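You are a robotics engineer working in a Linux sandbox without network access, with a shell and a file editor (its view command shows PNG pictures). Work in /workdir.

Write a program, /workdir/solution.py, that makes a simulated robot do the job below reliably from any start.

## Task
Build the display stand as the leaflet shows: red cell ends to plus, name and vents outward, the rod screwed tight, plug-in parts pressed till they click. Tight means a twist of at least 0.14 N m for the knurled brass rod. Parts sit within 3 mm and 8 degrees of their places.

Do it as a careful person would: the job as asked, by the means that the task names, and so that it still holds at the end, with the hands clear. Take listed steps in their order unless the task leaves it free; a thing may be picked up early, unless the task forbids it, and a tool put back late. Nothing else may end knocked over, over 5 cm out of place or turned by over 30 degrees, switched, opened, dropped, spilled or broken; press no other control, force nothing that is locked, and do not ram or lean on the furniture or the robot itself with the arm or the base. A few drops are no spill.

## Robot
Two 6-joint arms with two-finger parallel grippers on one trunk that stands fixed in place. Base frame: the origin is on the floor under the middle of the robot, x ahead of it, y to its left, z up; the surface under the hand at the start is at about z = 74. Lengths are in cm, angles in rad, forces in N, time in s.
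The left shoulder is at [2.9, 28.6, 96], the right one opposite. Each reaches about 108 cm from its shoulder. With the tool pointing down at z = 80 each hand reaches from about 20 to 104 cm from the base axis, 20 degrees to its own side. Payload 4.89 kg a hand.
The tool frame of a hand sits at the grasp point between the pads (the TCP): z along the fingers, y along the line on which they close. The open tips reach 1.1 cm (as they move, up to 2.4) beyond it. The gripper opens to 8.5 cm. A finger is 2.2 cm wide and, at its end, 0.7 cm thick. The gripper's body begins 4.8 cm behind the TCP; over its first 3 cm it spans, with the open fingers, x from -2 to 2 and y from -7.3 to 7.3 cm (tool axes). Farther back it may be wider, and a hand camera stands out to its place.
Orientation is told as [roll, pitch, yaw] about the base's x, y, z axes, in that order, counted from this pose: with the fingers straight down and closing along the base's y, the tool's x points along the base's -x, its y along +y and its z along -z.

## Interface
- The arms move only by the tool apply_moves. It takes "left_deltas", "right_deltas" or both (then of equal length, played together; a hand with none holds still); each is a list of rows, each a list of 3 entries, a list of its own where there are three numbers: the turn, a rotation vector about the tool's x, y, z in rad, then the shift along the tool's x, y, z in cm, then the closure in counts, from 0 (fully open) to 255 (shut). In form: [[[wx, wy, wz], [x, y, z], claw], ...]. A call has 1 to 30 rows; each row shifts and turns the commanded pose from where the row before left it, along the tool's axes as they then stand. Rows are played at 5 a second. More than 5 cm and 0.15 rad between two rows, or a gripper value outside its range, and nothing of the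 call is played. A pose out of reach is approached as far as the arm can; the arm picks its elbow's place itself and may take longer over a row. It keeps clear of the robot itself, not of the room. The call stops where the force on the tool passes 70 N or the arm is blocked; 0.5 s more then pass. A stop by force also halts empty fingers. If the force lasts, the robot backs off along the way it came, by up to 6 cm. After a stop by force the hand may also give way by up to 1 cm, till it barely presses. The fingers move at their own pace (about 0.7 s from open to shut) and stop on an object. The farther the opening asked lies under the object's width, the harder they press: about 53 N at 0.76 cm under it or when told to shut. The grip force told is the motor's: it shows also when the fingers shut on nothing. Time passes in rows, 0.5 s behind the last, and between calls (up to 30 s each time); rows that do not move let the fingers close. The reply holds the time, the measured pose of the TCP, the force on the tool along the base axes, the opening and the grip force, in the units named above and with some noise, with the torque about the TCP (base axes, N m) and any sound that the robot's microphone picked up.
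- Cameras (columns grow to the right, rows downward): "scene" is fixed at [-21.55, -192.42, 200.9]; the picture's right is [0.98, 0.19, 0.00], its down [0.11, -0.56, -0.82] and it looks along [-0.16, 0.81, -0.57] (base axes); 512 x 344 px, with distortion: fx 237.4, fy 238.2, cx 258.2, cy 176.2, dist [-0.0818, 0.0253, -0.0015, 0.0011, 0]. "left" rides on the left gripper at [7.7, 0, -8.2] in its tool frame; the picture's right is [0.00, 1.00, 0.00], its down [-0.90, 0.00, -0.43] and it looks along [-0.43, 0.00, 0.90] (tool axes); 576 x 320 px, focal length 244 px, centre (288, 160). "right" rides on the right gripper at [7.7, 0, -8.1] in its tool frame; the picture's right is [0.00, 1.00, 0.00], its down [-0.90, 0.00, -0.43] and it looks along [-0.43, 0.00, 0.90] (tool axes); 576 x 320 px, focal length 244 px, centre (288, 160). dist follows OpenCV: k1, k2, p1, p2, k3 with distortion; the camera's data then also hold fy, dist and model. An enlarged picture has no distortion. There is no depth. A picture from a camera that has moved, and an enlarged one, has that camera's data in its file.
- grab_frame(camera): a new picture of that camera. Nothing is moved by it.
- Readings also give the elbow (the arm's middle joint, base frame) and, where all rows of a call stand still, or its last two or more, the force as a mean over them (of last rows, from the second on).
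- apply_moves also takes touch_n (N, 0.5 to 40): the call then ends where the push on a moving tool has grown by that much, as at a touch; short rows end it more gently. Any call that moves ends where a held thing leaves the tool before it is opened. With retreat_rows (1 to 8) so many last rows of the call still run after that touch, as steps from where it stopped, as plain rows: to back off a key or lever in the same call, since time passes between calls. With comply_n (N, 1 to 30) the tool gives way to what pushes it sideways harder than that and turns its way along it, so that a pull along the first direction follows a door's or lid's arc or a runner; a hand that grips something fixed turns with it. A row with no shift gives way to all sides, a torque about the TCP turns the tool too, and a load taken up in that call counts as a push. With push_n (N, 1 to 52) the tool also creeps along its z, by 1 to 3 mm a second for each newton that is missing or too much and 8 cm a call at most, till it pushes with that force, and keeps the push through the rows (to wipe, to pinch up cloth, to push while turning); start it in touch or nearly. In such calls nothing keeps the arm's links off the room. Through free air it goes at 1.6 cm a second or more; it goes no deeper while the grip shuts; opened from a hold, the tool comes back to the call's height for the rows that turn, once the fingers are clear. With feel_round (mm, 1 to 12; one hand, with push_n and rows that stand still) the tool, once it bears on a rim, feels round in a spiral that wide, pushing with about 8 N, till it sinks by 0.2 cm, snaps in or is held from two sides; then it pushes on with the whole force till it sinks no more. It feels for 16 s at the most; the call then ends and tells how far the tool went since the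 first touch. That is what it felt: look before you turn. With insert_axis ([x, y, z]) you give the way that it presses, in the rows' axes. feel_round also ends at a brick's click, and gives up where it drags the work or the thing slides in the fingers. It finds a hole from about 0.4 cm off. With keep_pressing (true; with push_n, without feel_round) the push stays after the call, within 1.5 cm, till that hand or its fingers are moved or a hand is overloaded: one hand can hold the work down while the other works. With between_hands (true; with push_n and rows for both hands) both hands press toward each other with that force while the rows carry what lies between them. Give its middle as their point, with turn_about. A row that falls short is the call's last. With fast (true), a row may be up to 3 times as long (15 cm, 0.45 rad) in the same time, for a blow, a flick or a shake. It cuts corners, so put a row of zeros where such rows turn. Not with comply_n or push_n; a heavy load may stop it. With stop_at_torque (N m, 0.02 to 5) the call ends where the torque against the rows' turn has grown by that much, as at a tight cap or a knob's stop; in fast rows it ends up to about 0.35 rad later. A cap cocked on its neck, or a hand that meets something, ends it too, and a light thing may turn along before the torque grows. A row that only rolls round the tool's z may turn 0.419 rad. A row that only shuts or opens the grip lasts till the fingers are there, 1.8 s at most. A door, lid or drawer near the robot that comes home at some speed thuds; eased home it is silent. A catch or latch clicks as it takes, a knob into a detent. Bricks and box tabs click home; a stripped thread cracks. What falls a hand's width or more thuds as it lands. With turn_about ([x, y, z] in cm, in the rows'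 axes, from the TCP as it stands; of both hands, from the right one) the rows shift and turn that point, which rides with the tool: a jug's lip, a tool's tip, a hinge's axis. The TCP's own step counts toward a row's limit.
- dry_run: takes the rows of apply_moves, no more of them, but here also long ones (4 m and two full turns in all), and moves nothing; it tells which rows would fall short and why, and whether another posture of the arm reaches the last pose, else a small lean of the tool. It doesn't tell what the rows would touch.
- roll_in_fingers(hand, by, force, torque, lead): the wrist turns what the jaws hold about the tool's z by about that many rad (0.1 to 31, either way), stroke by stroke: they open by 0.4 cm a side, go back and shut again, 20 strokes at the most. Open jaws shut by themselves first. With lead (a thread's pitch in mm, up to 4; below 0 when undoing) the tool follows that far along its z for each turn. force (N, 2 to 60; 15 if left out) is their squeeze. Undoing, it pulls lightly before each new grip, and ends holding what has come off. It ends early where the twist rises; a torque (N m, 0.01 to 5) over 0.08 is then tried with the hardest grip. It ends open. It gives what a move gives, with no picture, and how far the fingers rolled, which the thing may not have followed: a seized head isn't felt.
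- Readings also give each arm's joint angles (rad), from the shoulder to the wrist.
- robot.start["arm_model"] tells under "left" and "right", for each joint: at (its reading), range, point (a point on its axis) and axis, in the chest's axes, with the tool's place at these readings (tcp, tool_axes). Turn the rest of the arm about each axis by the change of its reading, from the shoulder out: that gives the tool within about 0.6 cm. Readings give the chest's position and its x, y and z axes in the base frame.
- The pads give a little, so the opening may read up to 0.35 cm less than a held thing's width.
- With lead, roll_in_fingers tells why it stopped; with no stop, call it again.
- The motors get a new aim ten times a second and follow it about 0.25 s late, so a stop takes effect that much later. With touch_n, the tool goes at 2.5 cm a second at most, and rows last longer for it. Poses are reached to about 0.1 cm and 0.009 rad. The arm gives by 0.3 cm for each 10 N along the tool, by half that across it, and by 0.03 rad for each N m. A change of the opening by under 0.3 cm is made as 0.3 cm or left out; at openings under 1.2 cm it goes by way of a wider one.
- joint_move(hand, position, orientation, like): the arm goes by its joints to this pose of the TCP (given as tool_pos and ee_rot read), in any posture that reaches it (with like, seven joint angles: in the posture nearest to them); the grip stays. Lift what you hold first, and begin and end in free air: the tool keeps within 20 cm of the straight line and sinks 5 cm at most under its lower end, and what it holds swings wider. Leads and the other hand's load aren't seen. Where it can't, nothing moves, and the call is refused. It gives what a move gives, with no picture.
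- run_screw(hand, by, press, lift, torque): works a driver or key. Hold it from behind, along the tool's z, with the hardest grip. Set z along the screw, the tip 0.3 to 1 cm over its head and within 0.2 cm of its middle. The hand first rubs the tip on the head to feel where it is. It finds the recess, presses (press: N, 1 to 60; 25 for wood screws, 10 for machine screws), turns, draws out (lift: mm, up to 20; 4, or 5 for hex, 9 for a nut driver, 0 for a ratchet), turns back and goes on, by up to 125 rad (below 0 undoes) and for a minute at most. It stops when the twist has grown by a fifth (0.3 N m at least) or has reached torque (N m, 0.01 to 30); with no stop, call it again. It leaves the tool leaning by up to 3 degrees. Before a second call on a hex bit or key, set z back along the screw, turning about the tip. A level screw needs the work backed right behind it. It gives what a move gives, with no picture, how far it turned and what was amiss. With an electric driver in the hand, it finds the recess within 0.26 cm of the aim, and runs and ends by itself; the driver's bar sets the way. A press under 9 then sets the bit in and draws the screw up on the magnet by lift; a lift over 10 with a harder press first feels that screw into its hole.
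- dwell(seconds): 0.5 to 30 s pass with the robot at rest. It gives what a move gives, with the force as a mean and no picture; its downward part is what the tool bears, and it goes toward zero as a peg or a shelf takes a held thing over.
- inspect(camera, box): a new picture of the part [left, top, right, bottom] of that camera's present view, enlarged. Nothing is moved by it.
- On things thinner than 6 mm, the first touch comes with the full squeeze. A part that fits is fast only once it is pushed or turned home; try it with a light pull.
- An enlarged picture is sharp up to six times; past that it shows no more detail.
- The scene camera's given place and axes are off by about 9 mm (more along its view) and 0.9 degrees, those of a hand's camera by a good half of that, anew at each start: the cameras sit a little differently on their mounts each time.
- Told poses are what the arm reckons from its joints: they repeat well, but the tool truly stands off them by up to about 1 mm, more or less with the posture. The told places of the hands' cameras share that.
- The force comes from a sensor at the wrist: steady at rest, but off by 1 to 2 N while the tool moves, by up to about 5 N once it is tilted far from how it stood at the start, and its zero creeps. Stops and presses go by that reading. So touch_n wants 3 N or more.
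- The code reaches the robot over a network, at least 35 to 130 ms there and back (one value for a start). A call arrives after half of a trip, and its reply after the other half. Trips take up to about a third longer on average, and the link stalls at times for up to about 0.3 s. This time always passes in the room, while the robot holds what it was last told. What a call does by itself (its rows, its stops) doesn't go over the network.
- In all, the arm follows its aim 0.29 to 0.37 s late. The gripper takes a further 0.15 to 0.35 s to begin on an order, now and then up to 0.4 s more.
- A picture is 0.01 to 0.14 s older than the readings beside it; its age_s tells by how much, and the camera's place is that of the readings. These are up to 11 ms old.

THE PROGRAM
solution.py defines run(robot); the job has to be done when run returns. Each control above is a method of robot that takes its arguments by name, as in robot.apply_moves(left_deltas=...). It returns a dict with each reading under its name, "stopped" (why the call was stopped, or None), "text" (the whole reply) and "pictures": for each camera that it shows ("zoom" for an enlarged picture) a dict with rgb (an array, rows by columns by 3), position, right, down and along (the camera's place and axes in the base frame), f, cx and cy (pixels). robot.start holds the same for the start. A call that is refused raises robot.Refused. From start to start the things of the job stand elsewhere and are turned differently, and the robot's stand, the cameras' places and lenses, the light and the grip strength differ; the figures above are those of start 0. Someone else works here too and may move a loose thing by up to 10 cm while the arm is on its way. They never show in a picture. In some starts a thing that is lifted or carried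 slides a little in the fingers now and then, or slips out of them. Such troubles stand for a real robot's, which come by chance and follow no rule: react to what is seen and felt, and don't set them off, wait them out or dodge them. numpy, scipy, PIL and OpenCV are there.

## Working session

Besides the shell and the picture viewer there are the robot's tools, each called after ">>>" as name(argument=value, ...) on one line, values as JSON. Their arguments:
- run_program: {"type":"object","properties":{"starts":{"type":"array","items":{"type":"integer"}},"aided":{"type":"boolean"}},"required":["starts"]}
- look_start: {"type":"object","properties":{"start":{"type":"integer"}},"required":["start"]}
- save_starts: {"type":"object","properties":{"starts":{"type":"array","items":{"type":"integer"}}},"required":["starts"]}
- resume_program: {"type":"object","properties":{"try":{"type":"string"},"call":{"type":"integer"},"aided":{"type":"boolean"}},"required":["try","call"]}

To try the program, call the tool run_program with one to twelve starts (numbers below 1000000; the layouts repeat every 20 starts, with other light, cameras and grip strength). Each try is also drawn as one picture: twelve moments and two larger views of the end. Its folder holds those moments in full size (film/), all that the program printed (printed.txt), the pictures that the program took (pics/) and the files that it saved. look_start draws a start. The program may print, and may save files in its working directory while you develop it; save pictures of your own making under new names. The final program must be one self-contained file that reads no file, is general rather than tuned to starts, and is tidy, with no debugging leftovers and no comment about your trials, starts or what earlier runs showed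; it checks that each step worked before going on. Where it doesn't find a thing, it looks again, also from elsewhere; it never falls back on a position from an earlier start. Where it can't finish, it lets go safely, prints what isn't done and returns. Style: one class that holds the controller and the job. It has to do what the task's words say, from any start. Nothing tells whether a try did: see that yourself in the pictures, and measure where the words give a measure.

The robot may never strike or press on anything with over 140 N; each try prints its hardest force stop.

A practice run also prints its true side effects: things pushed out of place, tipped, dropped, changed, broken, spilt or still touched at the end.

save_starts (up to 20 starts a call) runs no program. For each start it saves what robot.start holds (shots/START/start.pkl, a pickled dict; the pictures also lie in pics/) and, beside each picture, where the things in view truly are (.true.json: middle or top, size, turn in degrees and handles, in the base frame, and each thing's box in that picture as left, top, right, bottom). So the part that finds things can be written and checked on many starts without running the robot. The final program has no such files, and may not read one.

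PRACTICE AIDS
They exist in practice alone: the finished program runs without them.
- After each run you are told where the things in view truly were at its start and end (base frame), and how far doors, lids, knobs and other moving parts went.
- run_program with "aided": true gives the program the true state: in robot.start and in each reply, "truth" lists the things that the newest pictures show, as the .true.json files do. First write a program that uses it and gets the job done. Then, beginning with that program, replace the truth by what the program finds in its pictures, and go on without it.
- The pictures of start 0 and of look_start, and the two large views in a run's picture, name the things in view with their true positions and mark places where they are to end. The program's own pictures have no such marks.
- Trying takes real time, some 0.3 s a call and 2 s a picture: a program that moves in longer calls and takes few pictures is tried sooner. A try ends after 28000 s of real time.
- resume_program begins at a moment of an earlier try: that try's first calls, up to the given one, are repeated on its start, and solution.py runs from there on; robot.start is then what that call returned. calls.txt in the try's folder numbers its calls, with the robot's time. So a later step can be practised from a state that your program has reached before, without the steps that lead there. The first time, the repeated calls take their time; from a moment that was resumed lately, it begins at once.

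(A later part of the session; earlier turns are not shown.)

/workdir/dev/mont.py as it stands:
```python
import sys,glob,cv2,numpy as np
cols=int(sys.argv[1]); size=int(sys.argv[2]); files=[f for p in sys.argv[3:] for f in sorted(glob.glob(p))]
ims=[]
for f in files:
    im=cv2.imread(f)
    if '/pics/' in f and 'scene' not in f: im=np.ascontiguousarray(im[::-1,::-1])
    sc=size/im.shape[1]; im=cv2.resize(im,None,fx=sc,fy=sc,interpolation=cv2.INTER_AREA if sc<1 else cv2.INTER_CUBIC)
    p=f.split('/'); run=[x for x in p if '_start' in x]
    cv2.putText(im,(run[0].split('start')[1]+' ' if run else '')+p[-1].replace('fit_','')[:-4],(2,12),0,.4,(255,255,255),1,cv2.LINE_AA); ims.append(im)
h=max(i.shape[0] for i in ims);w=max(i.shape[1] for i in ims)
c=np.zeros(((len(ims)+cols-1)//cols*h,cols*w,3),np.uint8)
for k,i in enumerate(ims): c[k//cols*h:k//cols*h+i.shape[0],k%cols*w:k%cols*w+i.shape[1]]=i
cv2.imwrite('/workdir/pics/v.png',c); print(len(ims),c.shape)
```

```bash
cd /workdir/dev; cat dbg.py mk.py lg.sh har.py t14.py; ls /workdir /workdir/runs /workdir/shots 2>/dev/null
```

```text
# ================= development hooks =================
import pickle, time, base64, traceback, functools
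np.set_printoptions(precision=3, suppress=True, linewidth=200, formatter={"float": lambda v: f"{v:.3f}".rstrip("0").replace("0.", ".", int(abs(v) < 1))})
LOG = open("log.txt", "w", buffering=1)
DEPTH = [0]
def log(*a): LOG.write("  " * DEPTH[0] + " ".join(str(x) for x in a) + "\n")
def brief(x):
    if isinstance(x, np.ndarray) and x.shape == (4, 4): return f"<{x[:3, 3].round(2)} {np.degrees(np.arccos(np.clip(x[2, 2], -1, 1))):.0f}>"
    if isinstance(x, Record):
        if hasattr(x, "name"): return x.name
        if hasattr(x, "rating"): return f"{x.rating:.2f} {brief(getattr(x, 'pose', None))}"
        if hasattr(x, "take"): return f"step {x.hand} seat={x.seating} w{x.grasp.width} take{brief(x.take)} give{brief(x.give)}"
        return "R"
    if isinstance(x, np.ndarray): return str(x) if x.size < 8 else "A"
    if isinstance(x, (list, tuple)): return "(" + ",".join(brief(y) for y in x[:3]) + ")"
    if isinstance(x, float): return f"{x:.3f}"
    return str(x)
class Spy:
    def __init__(self, robot, count): self.r, self.count, self.start, self.Refused = robot, count, robot.start, robot.Refused
    def __getattr__(self, name):
        def call(**k):
            r = getattr(self.r, name)(**k); self.count += 1
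            self.truth = r.get("truth") or None if name == "inspect" else self.__dict__.get("truth")
            if name in ("inspect", "grab_frame"): return r
            h = k.get("hand") or ("left" if "left_deltas" in k else "right")
            opts = {a: (brief(np.array(v)) if isinstance(v, list) else v) for a, v in k.items() if "deltas" not in a and a != "hand"}
            extra = [l for l in r["text"].split("\n") if l and not l.startswith(("left_", "right_", "chest", "time", "truth", "head pan")) and "joints allow" not in l]
            extra = [l.split("; the commanded")[0].replace("the force on the tool changed by as much as was asked", "TOUCH").replace(f" ({h} hand)", "").replace(f"the {h} tool went since the first touch", "went") for l in extra]
            opts.pop("insert_axis", 0)
            if name == "roll_in_fingers": log({a: v for a, v in r.items() if not a.startswith(("left", "chest", "text", "pictures")) and "joint" not in a})
            if (opts and list(opts) != ["touch_n"]) or extra or VERBOSE:
                log(f"#{self.count} t{r['time']:.0f} {name[:5]} {h[0]} n{len(k.get(h + '_deltas', []))} {" ".join(a[:4] + str(v) for a, v in opts.items())} p{np.array(r[h + '_tool_pos'])} f{r[h + '_force']} w{r[h + '_width']}", " | ".join(extra)[:400])
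            return r
        return call
VERBOSE = False
def hook(name, quiet=False):
    f = getattr(StandBuilder, name)
    @functools.wraps(f)
    def g(self, *a, **k):
        if not quiet: log(name, *[brief(x) for x in a[:1]], f"@{self.robot.count}")
        DEPTH[0] += not quiet; t = time.time()
        try: r = f(self, *a, **k)
        finally: DEPTH[0] -= not quiet
        if (r is not None and r is not True) or quiet: log(" " if not quiet else name, *([brief(x) for x in a] if quiet else []), "->", brief(r), f"{time.time() - t:.0f}s" if time.time() - t > 3 else "")
        return r
    setattr(StandBuilder, name, g)
FITS = []
def crop(view, body, pose, size=240):
    p = project(view, carry(pose, body.corners)); p = np.clip(p, 0, view.rgb.shape[1::-1]); m = (p.min(0) + p.max(0)) / 2; h = max(np.ptp(p, axis=0).max() * .6, 10); sc = size / 2 / h
    M = np.float32([[sc, 0, size / 2 - m[0] * sc + .5 * sc - .5], [0, sc, size / 2 - m[1] * sc + .5 * sc - .5]])
    im = cv2.warpAffine(view.rgb, M, (size, size), flags=cv2.INTER_CUBIC)
    idx = outline(body, pose, view, [(gripper(round(view.width, 1))[:6], view.tool)])
    if len(idx):
        for u, v in (project(view, carry(pose, body.points[idx])) - m) * sc + size / 2 - .5: cv2.circle(im, (int(u * 16), int(v * 16)), 8, (0, 255, 255), -1, cv2.LINE_AA, 4)
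    return np.ascontiguousarray(im[::-1, ::-1])
def install_hooks():
    S = StandBuilder
    ov, of, oi = S.view, S.fit, S.install
    def view(self, hand, shot):
        v = ov(self, hand, shot); v.rgb = shot["rgb"]; v.call = self.robot.count; return v
    def fit(self, body, pose, views, *a, **k):
        r = of(self, body, pose, views, *a, **k)
        import sys
        who = sys._getframe(1).f_code.co_name
        if who not in ("rated", "calibrate", "<genexpr>", "weigh_up"):
            kind = [n for n, b in self.shapes.items() if b is body][0]
            v = views[-1]
            log(f"fit[{who}] {kind} #{v.call} share {r[1]:.2f} match {self.match(body, r[0], views):.2f} moved {carry(r[0], body.middle) - carry(pose, body.middle)} {rotvec(r[0] @ inverse(pose))}")
            if len(views) == 1 and v.rgb.shape == v.image.shape: cv2.imwrite(f"fit_{v.call:04d}_{kind.replace(' ', '')}_{who.strip('<>')}.jpg", crop(v, body, r[0], 320)[..., ::-1])
        return r
    def save(self, tag):
        state = {k: v for k, v in self.__dict__.items() if k not in ("robot", "shapes", "parts", "shots", "fixtures", "reply", "relief")}
        state["parts"] = {n: {k: v for k, v in p.__dict__.items() if k != "body"} for n, p in self.parts.items()}
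        state["shots"] = {h: {**{k: self.shots[h][k] for k in ("f", "cx", "cy")}, "shape": self.shots[h]["rgb"].shape} for h in HANDS}
        state["reply"] = {k: v for k, v in self.reply.items() if k not in ("pictures", "truth", "arm_model")}
        state["count"] = self.robot.count
        pickle.dump(state, open(f"ck_{tag.replace(' ', '_')}.pkl", "wb"))
    def install(self, part):
        save(self, part.name)
        if part.name == STOP: raise RuntimeError("stop asked")
        return oi(self, part)
    S.view, S.fit, S.install = view, fit, install
    for n in HOOKED:
        if hasattr(S, n): hook(n)
    for n in ("plan", "calibrate"): hook(n, True)
    oc = S.creep
    def creep(self, goal, stride, force, *a, **k):
        r = oc(self, goal, stride, force, *a, **k)
        if self.held: log(f"creep {stride} {force} off {(self.tool(self.hand) - goal)[:3, 3].round(2)} rot {rotvec(self.tool(self.hand) @ inverse(goal))} z {self.tool(self.hand)[2, 3]:.2f} f{self.reply[self.hand + '_force']}")
        return r
    S.creep = creep
    ost = S.settle
    def settle(self, tool):
        n = self.robot.count; ost(self, tool); self.robot.ref = tool
        log(f"settle x{self.robot.count - n} off {(self.tool(self.hand) - tool)[:3, 3].round(2)} rot {rotvec(self.tool(self.hand) @ inverse(tool))} p{tool[:3, 3].round(2)}")
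    S.settle = settle
    ow, ocu, ofind, oadv = S.weigh_up, S.close_up, S.find, S.advance
    def close_up(self, *a, **k):
        self.robot.last = ocu(self, *a, **k); return self.robot.last
    def true_off(self, part, pose):
        t = self.robot.__dict__.get("truth") or []
        if isinstance(t, dict): t = [x for v in t.values() for x in (v if isinstance(v, list) else [])]
        key = {"front cell": "cell", "back cell": "cell", "dimmer": "dimmer board", "left panel": "end panel", "right panel": "end panel", "rod": "brass rod"}.get(part.name, part.name)
        m = carry(pose, part.body.middle); c = [x for x in t if key in x["name"] and "centre" in x]
        if not c: return ""
        x = min(c, key=lambda x: np.linalg.norm(x["centre"] - m)); return f"true{(x['centre'] - m).round(2)} tilt{x.get('tilt')}"
    def weigh_up(self):
        g = self.held.grip; ow(self); v = self.robot.last; p = self.held.part; pose = v.tool @ self.held.grip
        share = of(self, p.body, pose, [v], [1e-3] * 6, (0.04,))[1]
        log(f"weigh {p.kind} #{v.call} {share:.2f} {self.match(p.body, pose, [v]):.2f} moved {(carry(pose, p.body.middle) - carry(v.tool @ g, p.body.middle)).round(2)} {rotvec(self.held.grip @ inverse(g)).round(2)}", true_off(self, p, pose))
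        cv2.imwrite(f"fit_{v.call:04d}_{p.kind.replace(' ', '')}_weigh.jpg", crop(v, p.body, pose, 320)[..., ::-1])
    def find(self, part):
        ofind(self, part); log("found", part.name, brief(part.pose), "height", brief(self.height_in_seat(part)), true_off(self, part, part.pose))
    def advance(self, part):
        save(self, f"{part.name}_{self.robot.count}")
        try: oadv(self, part)
        except InterruptedError as e: log("SLIP", part.name, brief(part.pose), "stand", self.stand[:3, 3].round(1)); raise
        log("after", part.name, "height", brief(self.height_in_seat(part)), "fast", part.fast, true_off(self, part, part.pose))
    S.weigh_up, S.close_up, S.find, S.advance = weigh_up, close_up, find, advance
    orr = S.route
    def route(self, hand, goal):
        r = orr(self, hand, goal)
        if not r: log("NO ROUTE", brief(self.aim[hand]), brief(goal))
        return r
    S.route = route
HOOKED = "survey install study pick set_down insert fasten screw let_go".split()
def restore(robot, state):
    b = StandBuilder.__new__(StandBuilder)
    b.__dict__.update(state); b.robot = robot
    b.shapes = {"stand": stand_shape(), **part_shapes()}
    b.parts = {n: Record(**p, body=b.shapes[p["kind"]]) for n, p in state["parts"].items()}
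    b.shots = {h: {**s, "rgb": np.zeros(s["shape"], np.uint8)} for h, s in state["shots"].items()}
    b.fixtures = fixture_points(); b.map_stand()
    return b
def run(robot):
    install_hooks(); t = time.time()
    try:
        if STATE:
            state = pickle.loads(base64.b64decode(STATE)); b = restore(Spy(robot, state["count"]), state)
        else: b = StandBuilder(Spy(robot, 0))
        b.work()
        log("END")
    except Exception:
        log(traceback.format_exc()); print(traceback.format_exc()[-600:])
    print(f"real {time.time() - t:.0f}s")
# build solution.py:  mk.py final | mk.py [stop=PART] [from=RUN:PART] [extra=file]
import sys,base64,pickle,glob
src=''.join(open('/workdir/dev/'+f).read() for f in ['geo.py','models.py','ctrl.py','see.py','plan.py','job.py'])
if sys.argv[1:]!=['final']:
    a=dict(x.split('=') for x in sys.argv[1:]); state=None
    if 'from' in a:
        run,part=a['from'].split(':'); d=glob.glob(f'/workdir/runs/{run}*')[0]; raw=open(f'{d}/ck_{part}.pkl','rb').read()
        state=base64.b64encode(raw).decode(); print('try',d.split('/')[-1],'call',pickle.loads(raw)['count'])
    src+=open('/workdir/dev/dbg.py').read()+f"\nSTOP={a.get('stop','').replace('_',' ')!r}\nSTATE={state!r}\n"
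    if 'extra' in a: src+=open('/workdir/dev/'+a['extra']).read()
compile(src,'s','exec'); open('/workdir/solution.py','w').write(src)
#!/bin/bash
# lg.sh RUN [from-pattern]: compact log
cut -c1-${W:-190} /workdir/runs/$1/log.txt | grep -v -e "study" -e "^ *-> [01]" -e "^ *plan " -e "^ *pick" -e "^install" -e "fit.gauge" -e "^ *calibrate" | sed 's/^ *//; s/ apply / /; s/share //; s/match //; s/moved //' | sed -n "/${2:-.}/,\$p"
# offline harness: builds the class from the dev sources and feeds it recorded views
import pickle,sys,time,numpy as np,cv2
from PIL import Image
SRC=['geo.py','models.py','ctrl.py','see.py']
import os
for extra in ('plan.py','job.py'):
    if os.path.exists('/workdir/dev/'+extra): SRC.append(extra)
exec(compile(''.join(open('/workdir/dev/'+f).read() for f in SRC),'/workdir/dev/_all.py','exec')); open('/workdir/dev/_all.py','w').write(''.join(open('/workdir/dev/'+f).read() for f in SRC))
np.set_printoptions(precision=3,suppress=True,linewidth=170)
def datafile(s): return f'/workdir/runs/{"009" if s<8 else "010"}_start{s}/data.pkl'
def load(s): return pickle.load(open(datafile(s),'rb'))
def builder(s):
    st=pickle.load(open(f'/workdir/shots/{s}/start.pkl','rb'))
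    return StandBuilder(Record(start=st))
def mk(b,v):
    tag,hand,told,f,c,w,rgb=v
    b.reply={**b.reply,hand+'_width':w}
    def one(rgb,c):
        view=b.view(hand,dict(rgb=rgb,position=told[:3,3],right=told[:3,0],down=told[:3,1],along=told[:3,2],f=f,cx=c[0],cy=c[1])); view.rgb=np.ascontiguousarray(rgb); view.tag=tag; view.cast=b.cast[hand].copy(); return view
    if rgb.shape[1]>600:
        v=b.stitched([one(rgb[r:r+320,q:q+576],c-[q,r]) for r in (0,320) for q in (0,576)]); v.rgb=np.ascontiguousarray(rgb); return [v]
    return [one(rgb,c)]
def draw(view,items,scale=1,colour=(0,255,255)):
    im=cv2.resize(view.rgb,None,fx=scale,fy=scale,interpolation=cv2.INTER_CUBIC)
    for body,pose in items:
        idx=outline(body,pose,view)
        if len(idx)==0: continue
        for u,v in project(view,carry(pose,body.points[idx])):
            cv2.circle(im,(int((u*scale-.5)*16),int((v*scale-.5)*16)),10,colour,-1,cv2.LINE_AA,4)
    return np.ascontiguousarray(im[::-1,::-1])
def crop(view,body,pose,size=200,items=None,pad=1.25):
    p=project(view,carry(pose,body.corners)); m=(p.min(0)+p.max(0))/2; h=max(np.ptp(p,axis=0).max()/2*pad,10); sc=size/2/h
    M=np.float32([[sc,0,size/2-m[0]*sc+.5*sc-.5],[0,sc,size/2-m[1]*sc+.5*sc-.5]])
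    im=cv2.warpAffine(view.rgb,M,(size,size),flags=cv2.INTER_CUBIC)
    for bd,ps in items if items is not None else [(body,pose)]:
        idx=outline(bd,ps,view)
        if len(idx):
            for u,v in (project(view,carry(ps,bd.points[idx]))-m)*sc+size/2-.5: cv2.circle(im,(int(u*16),int(v*16)),8,(0,255,255),-1,cv2.LINE_AA,4)
    return np.ascontiguousarray(im[::-1,::-1])
def label(im,text): cv2.putText(im,text,(2,12),0,.4,(255,255,255),1,cv2.LINE_AA); return im
def sheet(ims,cols=2,out='/workdir/pics/v.png'):
    h=max(i.shape[0] for i in ims);w=max(i.shape[1] for i in ims)
    c=np.zeros(((len(ims)+cols-1)//cols*h,cols*w,3),np.uint8)
    for k,i in enumerate(ims): c[k//cols*h:k//cols*h+i.shape[0],k%cols*w:k%cols*w+i.shape[1]]=i
    Image.fromarray(c).save(out)
KIND={'ballast weight':'weight','green cell':'cell','dimmer board':'dimmer','orange relay':'relay','stand lid':'lid','brass flange':'flange','knurled brass rod':'rod','padded rod head':'head','dimmer knob':'knob','vent panel':'long panel','name panel':'long panel','end panel':'end panel'}
def samples(solids,spacing):
    top=[];rows=[]
    for si,s in enumerate(solids):
        for a,b,one,other in s.edges:
            A,B=s.corners[a],s.corners[b]; n=max(1,int(np.linalg.norm(B-A)/spacing))
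            n1,n2=(s.normals[-1],s.normals[-1]) if s.flat else (s.normals[one],s.normals[other])
            for t in (np.arange(n)+.5)/n:
                top.append((si,a,b,t)); rows.append(np.r_[A+t*(B-A),unit(B-A),n1,n2,s.flat or n1@n2<.9])
    top=np.array(top);rows=np.array(rows);keep=np.ones(len(top),bool)
    for si,o in enumerate(solids):
        if o.flat: continue
        same=np.array([solids[int(k)].colour==o.colour for k in top[:,0]])&(top[:,0]!=si)
        keep&=~(same&(gap(o,rows[:,:3])<.004))
    top=top[keep];rows=rows[keep]
    off=np.cumsum([0]+[len(s.corners) for s in solids])
    ia=(off[top[:,0].astype(int)]+top[:,1]).astype(int);ib=(off[top[:,0].astype(int)]+top[:,2]).astype(int);t=top[:,3:4]
    def pts(sol):
        c=np.concatenate([s.corners for s in sol]);return c[ia]*(1-t)+c[ib]*t
    return Record(solids=solids,points=rows[:,:3],tangents=rows[:,3:6],normals=(rows[:,6:9],rows[:,9:12]),sharp=rows[:,12]>0,corners=np.concatenate([s.corners for s in solids])),pts
def jointfit(build,par,cases,reaches=(.2,.15,.1,.07,.05,.05),spacing=.08,sig=(.2,.2,.2,.1,.1,.1),b=None):
    """cases: list of [pose, views]; shared dimensions"""
    names=list(par); n=len(names); x=np.array([par[k] for k in names],float); x0=x.copy(); mkb=lambda x:build(Record(**dict(zip(names,x))))
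    for reach in reaches:
        body,pts=samples(mkb(x),spacing); p0=pts(mkb(x)); dp=np.array([(pts(mkb(x+np.eye(n)[i]*1e-4))-p0)/1e-4 for i in range(n)])
        J=[];r=[];w=[];wd=[]
        for ci,(pose,views) in enumerate(cases):
            for v in views:
                idx=outline(body,pose,v,b.screens(v) if b else ())
                if len(idx)<5: continue
                P=carry(pose,p0[idx]); L=carry(inverse(v.pose),P); span=max(2,round(reach*v.focal/np.median(L[:,2])))
                f,nr,we=seek_edges(v,P,body.tangents[idx]@pose[:3,:3].T,span)
                push=(np.c_[nr,-(nr*L[:,:2]).sum(1)/L[:,2]]*v.focal/L[:,2:])@v.pose[:3,:3].T
                j=np.zeros((len(idx),n+6*len(cases))); j[:,:n]=np.einsum('kij,ij->ik',dp[:,idx],push@pose[:3,:3]); j[:,n+6*ci:n+6*ci+6]=np.c_[push,np.cross(P-pose[:3,3],push)]
                J.append(j);r.append(((project(v,P)-f)*nr).sum(1));w.append(we);wd.append(np.full(len(idx),.3+span/5))
        J,r,w,wd=map(np.concatenate,(J,r,w,wd)); K=np.diag(np.r_[np.full(n,.2),np.tile(sig,len(cases))]**-2.); d=np.zeros(J.shape[1])
        for _ in range(8):
            t=w/(1+((r+J@d)/wd)**2)**1.5/wd**2/6; H=J.T@(J*t[:,None])+K
            d=-np.linalg.solve(H,J.T@(t*r)+K@np.r_[x-x0,np.zeros(len(d)-n)])
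        x=x+d[:n]
        for ci,c in enumerate(cases):
            e=d[n+6*ci:n+6*ci+6]; c[0]=frame(c[0][:3,3]+e[:3],cv2.Rodrigues(e[3:])[0]@c[0][:3,:3])
    sd=np.sqrt(np.diag(np.linalg.inv(H)))
    print('res',np.median(np.abs(r+J@d)).round(2),', '.join(f'{k}={x[i]:.3f}({sd[i]*1000:.0f})' for i,k in enumerate(names)))
    return samples(mkb(x),spacing)[0]
def closeups(kind,starts=range(20)):
    cal=pickle.load(open('cal.pkl','rb')); out,_=pickle.load(open('poses.pkl','rb')); cases=[]
    for s in starts:
        if s==10: continue
        d=load(s); b=builder(s); groups={}
        for h in HANDS: b.lens[h]=cal[s][h][0]
        for v in d['views']:
            if v[0]=='whole' or (isinstance(v[0],tuple) and KIND[v[0][0]]==kind):
                vs=mk(b,v)
                if v[0]!='whole': groups.setdefault(v[0],[]).extend(vs)
        for key,views in groups.items():
            for v in views: v.s=s; v.stand=cal[s][v.hand][1]
            cases.append([out[(s,)+key][1] if (s,)+key in out else frame(key[1]),views])
    return cases
from har import *
cal=pickle.load(open('cal.pkl','rb')); out,_=pickle.load(open('poses.pkl','rb')); cloth=pickle.load(open('cloth.pkl','rb'))
def scene(s):
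    b=builder(s); b.board=b.stand=cal[s]['left'][1]; b.cloth=cloth[s]; b.fixtures=fixture_points(); b.map_stand()
    for n,xy in RACK.items(): b.parts[n].pose=b.stand@frame([*xy,0])
    for key,(k,p) in out.items():
        if key[0]==s: [x for x in b.parts.values() if x.kind==k and x.pose is None][0].pose=p
    return b
if __name__=='__main__':
  for s in map(int,sys.argv[1:]):
    b=scene(s); log=[]
    for part in b.parts.values():
        t=time.time(); txt=''
        for k in range(4):
            b.hand=b.nearer_hand(part.pose[:3,3]); st=b.plan(part)
            if not st: txt+=' NONE'; break
            tl=lambda T:round(np.degrees(np.arccos(np.clip(-T[2,2],-1,1)))); yw=lambda T:round(np.degrees(np.arctan2(-T[0,1],T[1,1])))
            txt+=f" {st.hand[0]}{tl(st.take)}>{tl(st.give)}"+(f"c{st.cost:.1f}" if st.cost>1 and st.seating else '')
            part.pose=st.give@inverse(st.take)@part.pose
            if st.seating: break
        part.pose=b.seat(part); part.seated=True; b.map_stand()
        if txt not in (' l0>0',' r0>0'): log.append(f"{part.name}:{txt}"+(f" {time.time()-t:.0f}s" if time.time()-t>4 else ''))
    print(s,' | '.join(log),flush=True)
run 017: grippers may come close for hand-over (all 4 geometries ok). name plate 7.4x2.2 on -x face, vents 7 bars on +x face, centred. identify() may flip long panels -> must read marks + keep heading
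/workdir:
dev
explib.py
main1.py
main2.py
main3.py
mont.py
pics
runs
shots
solution.py
start0
tab.py

/workdir/runs:
002_start1
003_start0
004_start0
005_start0
006_start0
007_start0
008_start14
008_start2
008_start6
009_start0
009_start1
009_start2
009_start3
009_start4
009_start5
009_start6
009_start7
009_start8
009_start9
010_start10
010_start11
010_start12
010_start13
010_start14
010_start15
010_start16
010_start17
010_start18
010_start19
010_start8
010_start9
011_start0
011_start1
012_start0
012_start4
012_start6
013_start0
013_start4
014_start0
015_start0
016_start0
016_start1
016_start10
016_start11
016_start2
016_start3
016_start4
016_start5
016_start6
016_start7
016_start8
016_start9
017_start5

/workdir/shots:
0
1
10
11
12
13
14
15
16
17
18
19
2
3
4
5
6
7
8
9
```

```bash
cd /workdir; ls start0/pics shots/0 shots/0/pics 2>/dev/null | head -40; ls runs/016_start0 | head -30; ls runs/017_start5; cat dev/exp2.py; cat mont.py; cat dev/faces.py; ls -la runs/009_start0
```

```text
shots/0:
pics
start.pkl

shots/0/pics:
000_left.json
000_left.png
000_left.true.json
000_right.json
000_right.png
000_right.true.json
000_scene.json
000_scene.png
000_scene.true.json

start0/pics:
000_left.json
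000_left.png
000_right.json
000_right.png
000_scene.json
000_scene.png
calls.txt
ck_back_cell.pkl
ck_back_cell_96.pkl
ck_dimmer.pkl
ck_dimmer_121.pkl
ck_dimmer_140.pkl
ck_flange.pkl
ck_flange_316.pkl
ck_front_cell.pkl
ck_front_cell_69.pkl
ck_knob.pkl
ck_knob_384.pkl
ck_knob_410.pkl
ck_left_panel.pkl
ck_left_panel_240.pkl
ck_lid.pkl
ck_lid_291.pkl
ck_name_panel.pkl
ck_name_panel_192.pkl
ck_relay.pkl
ck_relay_166.pkl
ck_right_panel.pkl
ck_right_panel_265.pkl
ck_rod.pkl
ck_rod_341.pkl
ck_rod_360.pkl
ck_vent_panel.pkl
ck_vent_panel_218.pkl
ck_weight.pkl
ck_weight_46.pkl
calls.txt
faces.pkl
film.png
log.txt
printed.txt
solution.py

def work(self):
    self.survey(); self.use("left"); out={}
    for name,az in (("name panel",np.pi),("vent panel",0)):
        p=self.parts[name]; self.find(p); m=carry(p.pose,p.body.middle); pts=carry(p.pose,p.body.corners)
        for sl in (0.65,0.95) if az else (0.5,0.68):
            if self.look_from(pts,[m+d*bearing(az+a,sl) for d in (22,26,30) for a in (0,.3,-.3,.6,-.6)]):
                v=self.close_up("left",pts); out[name,sl]=(v.rgb,v.pose,v.focal,v.centre,p.pose)
    pickle.dump(out,open("faces.pkl","wb"))
    self.park()
    # hand-over geometry without a panel
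    s=-1; zp=np.array([0,s*.707,.707]); xp=np.array([0,s*.707,-.707]); P=frame((48,0,98),np.c_[xp,np.cross(zp,xp),zp])
    def tool(axis,base,point,lean,side,bite,w):
        along=turned(axis,lean)@base
        return P@frame(np.array(point)+(bite-finger_reach(w))*along,np.c_[np.cross(side*axis,along),side*axis,along])
    for ya,la,yb,lb in ((7,0,-2.9,0),(3.2,.5,-1.5,.3),(3.2,0,-1.5,0),(3.2,.5,0,0)):
        As=[tool(Z,X,(0,ya,2.2),l,sd,.15,4.4) for l in (la,-la) for sd in (1,-1)]
        Bs=[tool(X,-Z,(0,yb,3.5),l,sd,.6,.6) for l in (lb,-lb) for sd in (1,-1)]
        A=max((t for t in As if self.posture("left",t)),key=lambda t:(inverse(P)@t)[1,3]+.01*t[0,0]*-1)
        B=max((t for t in Bs if self.posture("right",t)),key=lambda t:-(inverse(P)@t)[1,3]+.01*t[0,0]*-1)
        self.hand="left"; self.jaws(4.4); r1=self.go(A)
        self.hand="right"; self.jaws(1.6); r2=self.go(backed(B,7)); r3=self.move("right",B,1.0)
        log("TEST",ya,la,yb,lb,r1,r2,r3,(self.tool("right")-B)[:3,3],self.reply["right_force"])
        self.robot.inspect(camera="right",box=[0,0,576,320]); self.robot.inspect(camera="left",box=[0,0,576,320])
        self.hand="left"; self.jaws(5.6); r4=self.move("left",backed(A,7),1.0); log("back",r4)
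        self.hand="right"; self.move("right",backed(B,9),2.0)
StandBuilder.work=work
import sys
from PIL import Image, ImageDraw
def mont(files,cols=2,out='/workdir/pics/v.png',rot=True,scale=1.0):
    ims=[Image.open(f).convert('RGB') for f in files]
    if rot: ims=[i.rotate(180) for i in ims]
    if scale!=1: ims=[i.resize((int(i.width*scale),int(i.height*scale)),Image.LANCZOS) for i in ims]
    w=max(i.width for i in ims);h=max(i.height for i in ims)
    rows=(len(ims)+cols-1)//cols
    c=Image.new('RGB',(w*cols,h*rows))
    d=ImageDraw.Draw(c)
    for k,(i,f) in enumerate(zip(ims,files)):
        c.paste(i,(k%cols*w,k//cols*h)); d.text((k%cols*w+3,k//cols*h+3),'/'.join(f.split('/')[-2:]),fill=(255,255,0))
    c.save(out)
if __name__=='__main__':
    a=sys.argv[1:]
    o={}
    while a[0].startswith('-'):
        if a[0]=='-c': o['cols']=int(a[1]);a=a[2:]
        elif a[0]=='-s': o['scale']=float(a[1]);a=a[2:]
        elif a[0]=='-o': o['out']=a[1];a=a[2:]
        elif a[0]=='-n': o['rot']=False;a=a[1:]
    mont(a,**o)
from har import *
out=pickle.load(open(sys.argv[1],'rb')); ims=[]
for (name,sl),(rgb,cam,f,c,pose) in out.items():
    v=Record(pose=cam,focal=f,centre=c); s=-1 if 'name' in name else 1
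    y,z=np.meshgrid(np.linspace(-9.6,9.6,640)*s,np.linspace(4.9,-.5,180))
    px=project(v,carry(pose,np.c_[np.full(y.size,.3*s),y.ravel(),z.ravel()])).reshape(180,640,2).astype(np.float32)-.5
    ims.append(label(cv2.remap(rgb,px[...,0],px[...,1],cv2.INTER_CUBIC),f"{name} {sl}"))
sheet(ims,2)
total 31740
drwxr-xr-x  2 agent agent     4096 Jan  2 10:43 .
drwxr-xr-x 55 agent agent     4096 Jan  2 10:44 ..
-rw-r--r--  1 agent agent     1881 Jan  1  1970 calls.txt
-rw-r--r--  1 agent agent 30983090 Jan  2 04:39 data.pkl
-rw-r--r--  1 agent agent  1470463 Jan  1  1970 film.png
-rw-r--r--  1 agent agent       30 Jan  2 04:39 printed.txt
-rw-r--r--  1 agent agent    24581 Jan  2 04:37 solution.py
```

View /workdir/start0/pics/000_left.png

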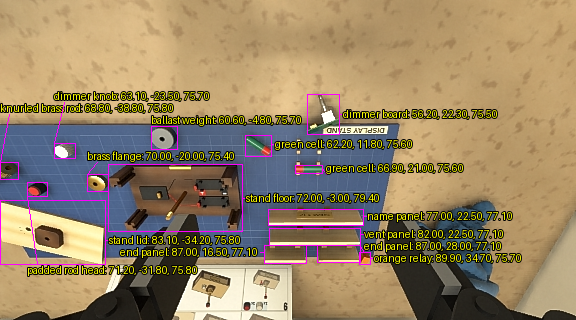

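```bash
cd /workdir/dev; export OMP_NUM_THREADS=1 OPENBLAS_NUM_THREADS=1; python3 faces.py /workdir/runs/017_start5/faces.pkl; for s in 5 10; do W=130 ./lg.sh 016_start$s | grep -e "^settle" -e "push" -e "^insert" | cut -c1-120 | head -75 | awk '{printf "%s\n",$0}' | sed 's/settle x[0-9] off.*p\[/settle p[/; s/ t[0-9]* [lr] n[0-9]*//' ; break; done; cat /workdir/runs/016_start10/printed.txt | head -20
```

```text
insert weight @60
settle p[61.47 1.06 87.33]
#66 push6 comp1 p[61.52 1.06 80.27] f[0.3, -1.7, -1.3] w4.0 
#67 push6 comp1 p[61.56 1.05 78.94] f[0.2, -0.2, 4.8] w4.0 
insert front cell @88
settle p[60.11 7.6 80.56]
#93 push4 comp1 p[60.14 7.59 79.76] f[-0.1, 1.2, 4.6] w1.4 
#94 push20 p[60.17 7.58 79.19] f[-3.9, 3.0, 18.1] w1.4 heard: snap
insert back cell @111
settle p[63.94 7.6 80.64]
#116 push4 comp1 p[63.96 7.69 79.81] f[0.9, 0.8, 3.4] w1.4 
#117 push20 p[63.97 7.64 79.25] f[-4.1, 2.5, 19.2] w1.4 heard: snap
insert dimmer @153
settle p[62.07 -2.75 80.5]
#159 push4 comp1 p[62.12 -2.76 79.69] f[-1.4, 1.0, 5.8] w1.99 
#160 push20 p[62.13 -2.79 79.58] f[-5.0, 3.1, 19.5] w1.99 
#161 push35 p[62.1 -2.73 79.53] f[-8.1, 5.9, 32.9] w1.99 heard: snap
insert relay @178
settle p[61.99 -5.67 80.47]
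#184 push4 comp1 p[62.02 -5.63 80.01] f[0.1, 1.2, 5.2] w1.48 
#185 push20 p[62.04 -5.64 79.78] f[-3.1, 4.1, 18.9] w1.48 
#186 push35 p[62.07 -5.66 79.49] f[-6.6, 7.7, 35.4] w1.48 heard: snap
insert name panel @203
settle p[57.27 5.07 85.5]
#210 push6 comp1 p[57.33 5.1 80.91] f[1.5, 1.9, 4.0] w0.6 
insert vent panel @227
settle p[66.89 -1.07 85.45]
#236 push6 comp1 p[66.84 -1.05 80.91] f[-1.5, 2.1, 6.7] w0.6 
insert vent panel @253
settle p[66.87 5.11 85.51]
#259 push6 comp1 p[66.82 5.14 81.3] f[-0.8, 2.2, 6.1] w0.6 
#260 push6 comp1 p[66.81 5.14 81.3] f[-0.1, 0.3, 5.9] w0.6 
#261 push8 comp1 p[66.81 5.14 81.3] f[-0.8, 0.6, 8.2] w0.6 
#262 push10 feel2 p[66.59 5.15 81.27] f[9.2, 7.6, 9.7] w0.65 went: [-0.24, 0.0, -0.02]
#263 push10 comp1 p[66.6 5.14 81.26] f[2.3, 0.6, 9.0] w0.65 
#264 push12 comp1 p[66.6 5.14 81.26] f[1.6, 0.7, 11.5] w0.65 
insert left panel @282
settle p[61.72 11.62 86.04]
#287 push6 comp1 p[61.7 11.57 81.33] f[2.7, 1.1, 4.1] w0.6 
insert right panel @304
settle p[62.21 -7.54 86.03]
#313 push6 comp1 p[62.17 -7.57 81.39] f[1.9, 0.9, 6.0] w0.6 
insert lid @333
settle p[62.02 1.91 87.33]
#338 push6 comp1 p[62.01 1.91 83.26] f[-0.7, 0.0, 5.8] w4.8 
insert flange @355
settle p[61.89 1.91 87.06]
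#360 push6 comp1 p[61.9 1.93 84.84] f[0.0, 0.0, 5.9] w3.36 
insert rod @396
settle p[62.01 1.92 92.2]
#403 push4 comp1 p[61.98 1.93 91.71] f[-0.2, -0.4, 3.0] w1.03 
insert knob @422
settle p[62.07 -2.52 85.49]
#431 push4 comp1 p[62.05 -2.49 84.89] f[0.0, -0.4, 3.2] w2.35 
#432 push20 p[62.06 -2.47 84.89] f[-4.2, -2.5, 20.4] w2.35 
#433 push35 p[62.08 -2.45 84.88] f[-7.6, -3.9, 34.9] w2.35 
#434 push50 p[62.07 -2.47 83.26] f[-11.5, -6.8, 46.0] w2.35 heard: snap
insert head @451
settle p[61.92 2. 96.21]
#456 push4 comp1 p[61.91 1.93 95.68] f[0.1, -0.1, 4.6] w2.4 
#457 push20 p[61.94 1.94 95.04] f[-3.7, 0.5, 20.2] w2.4 heard: snap
Trouble: the right panel slipped out of the fingers.
real 1379s
```

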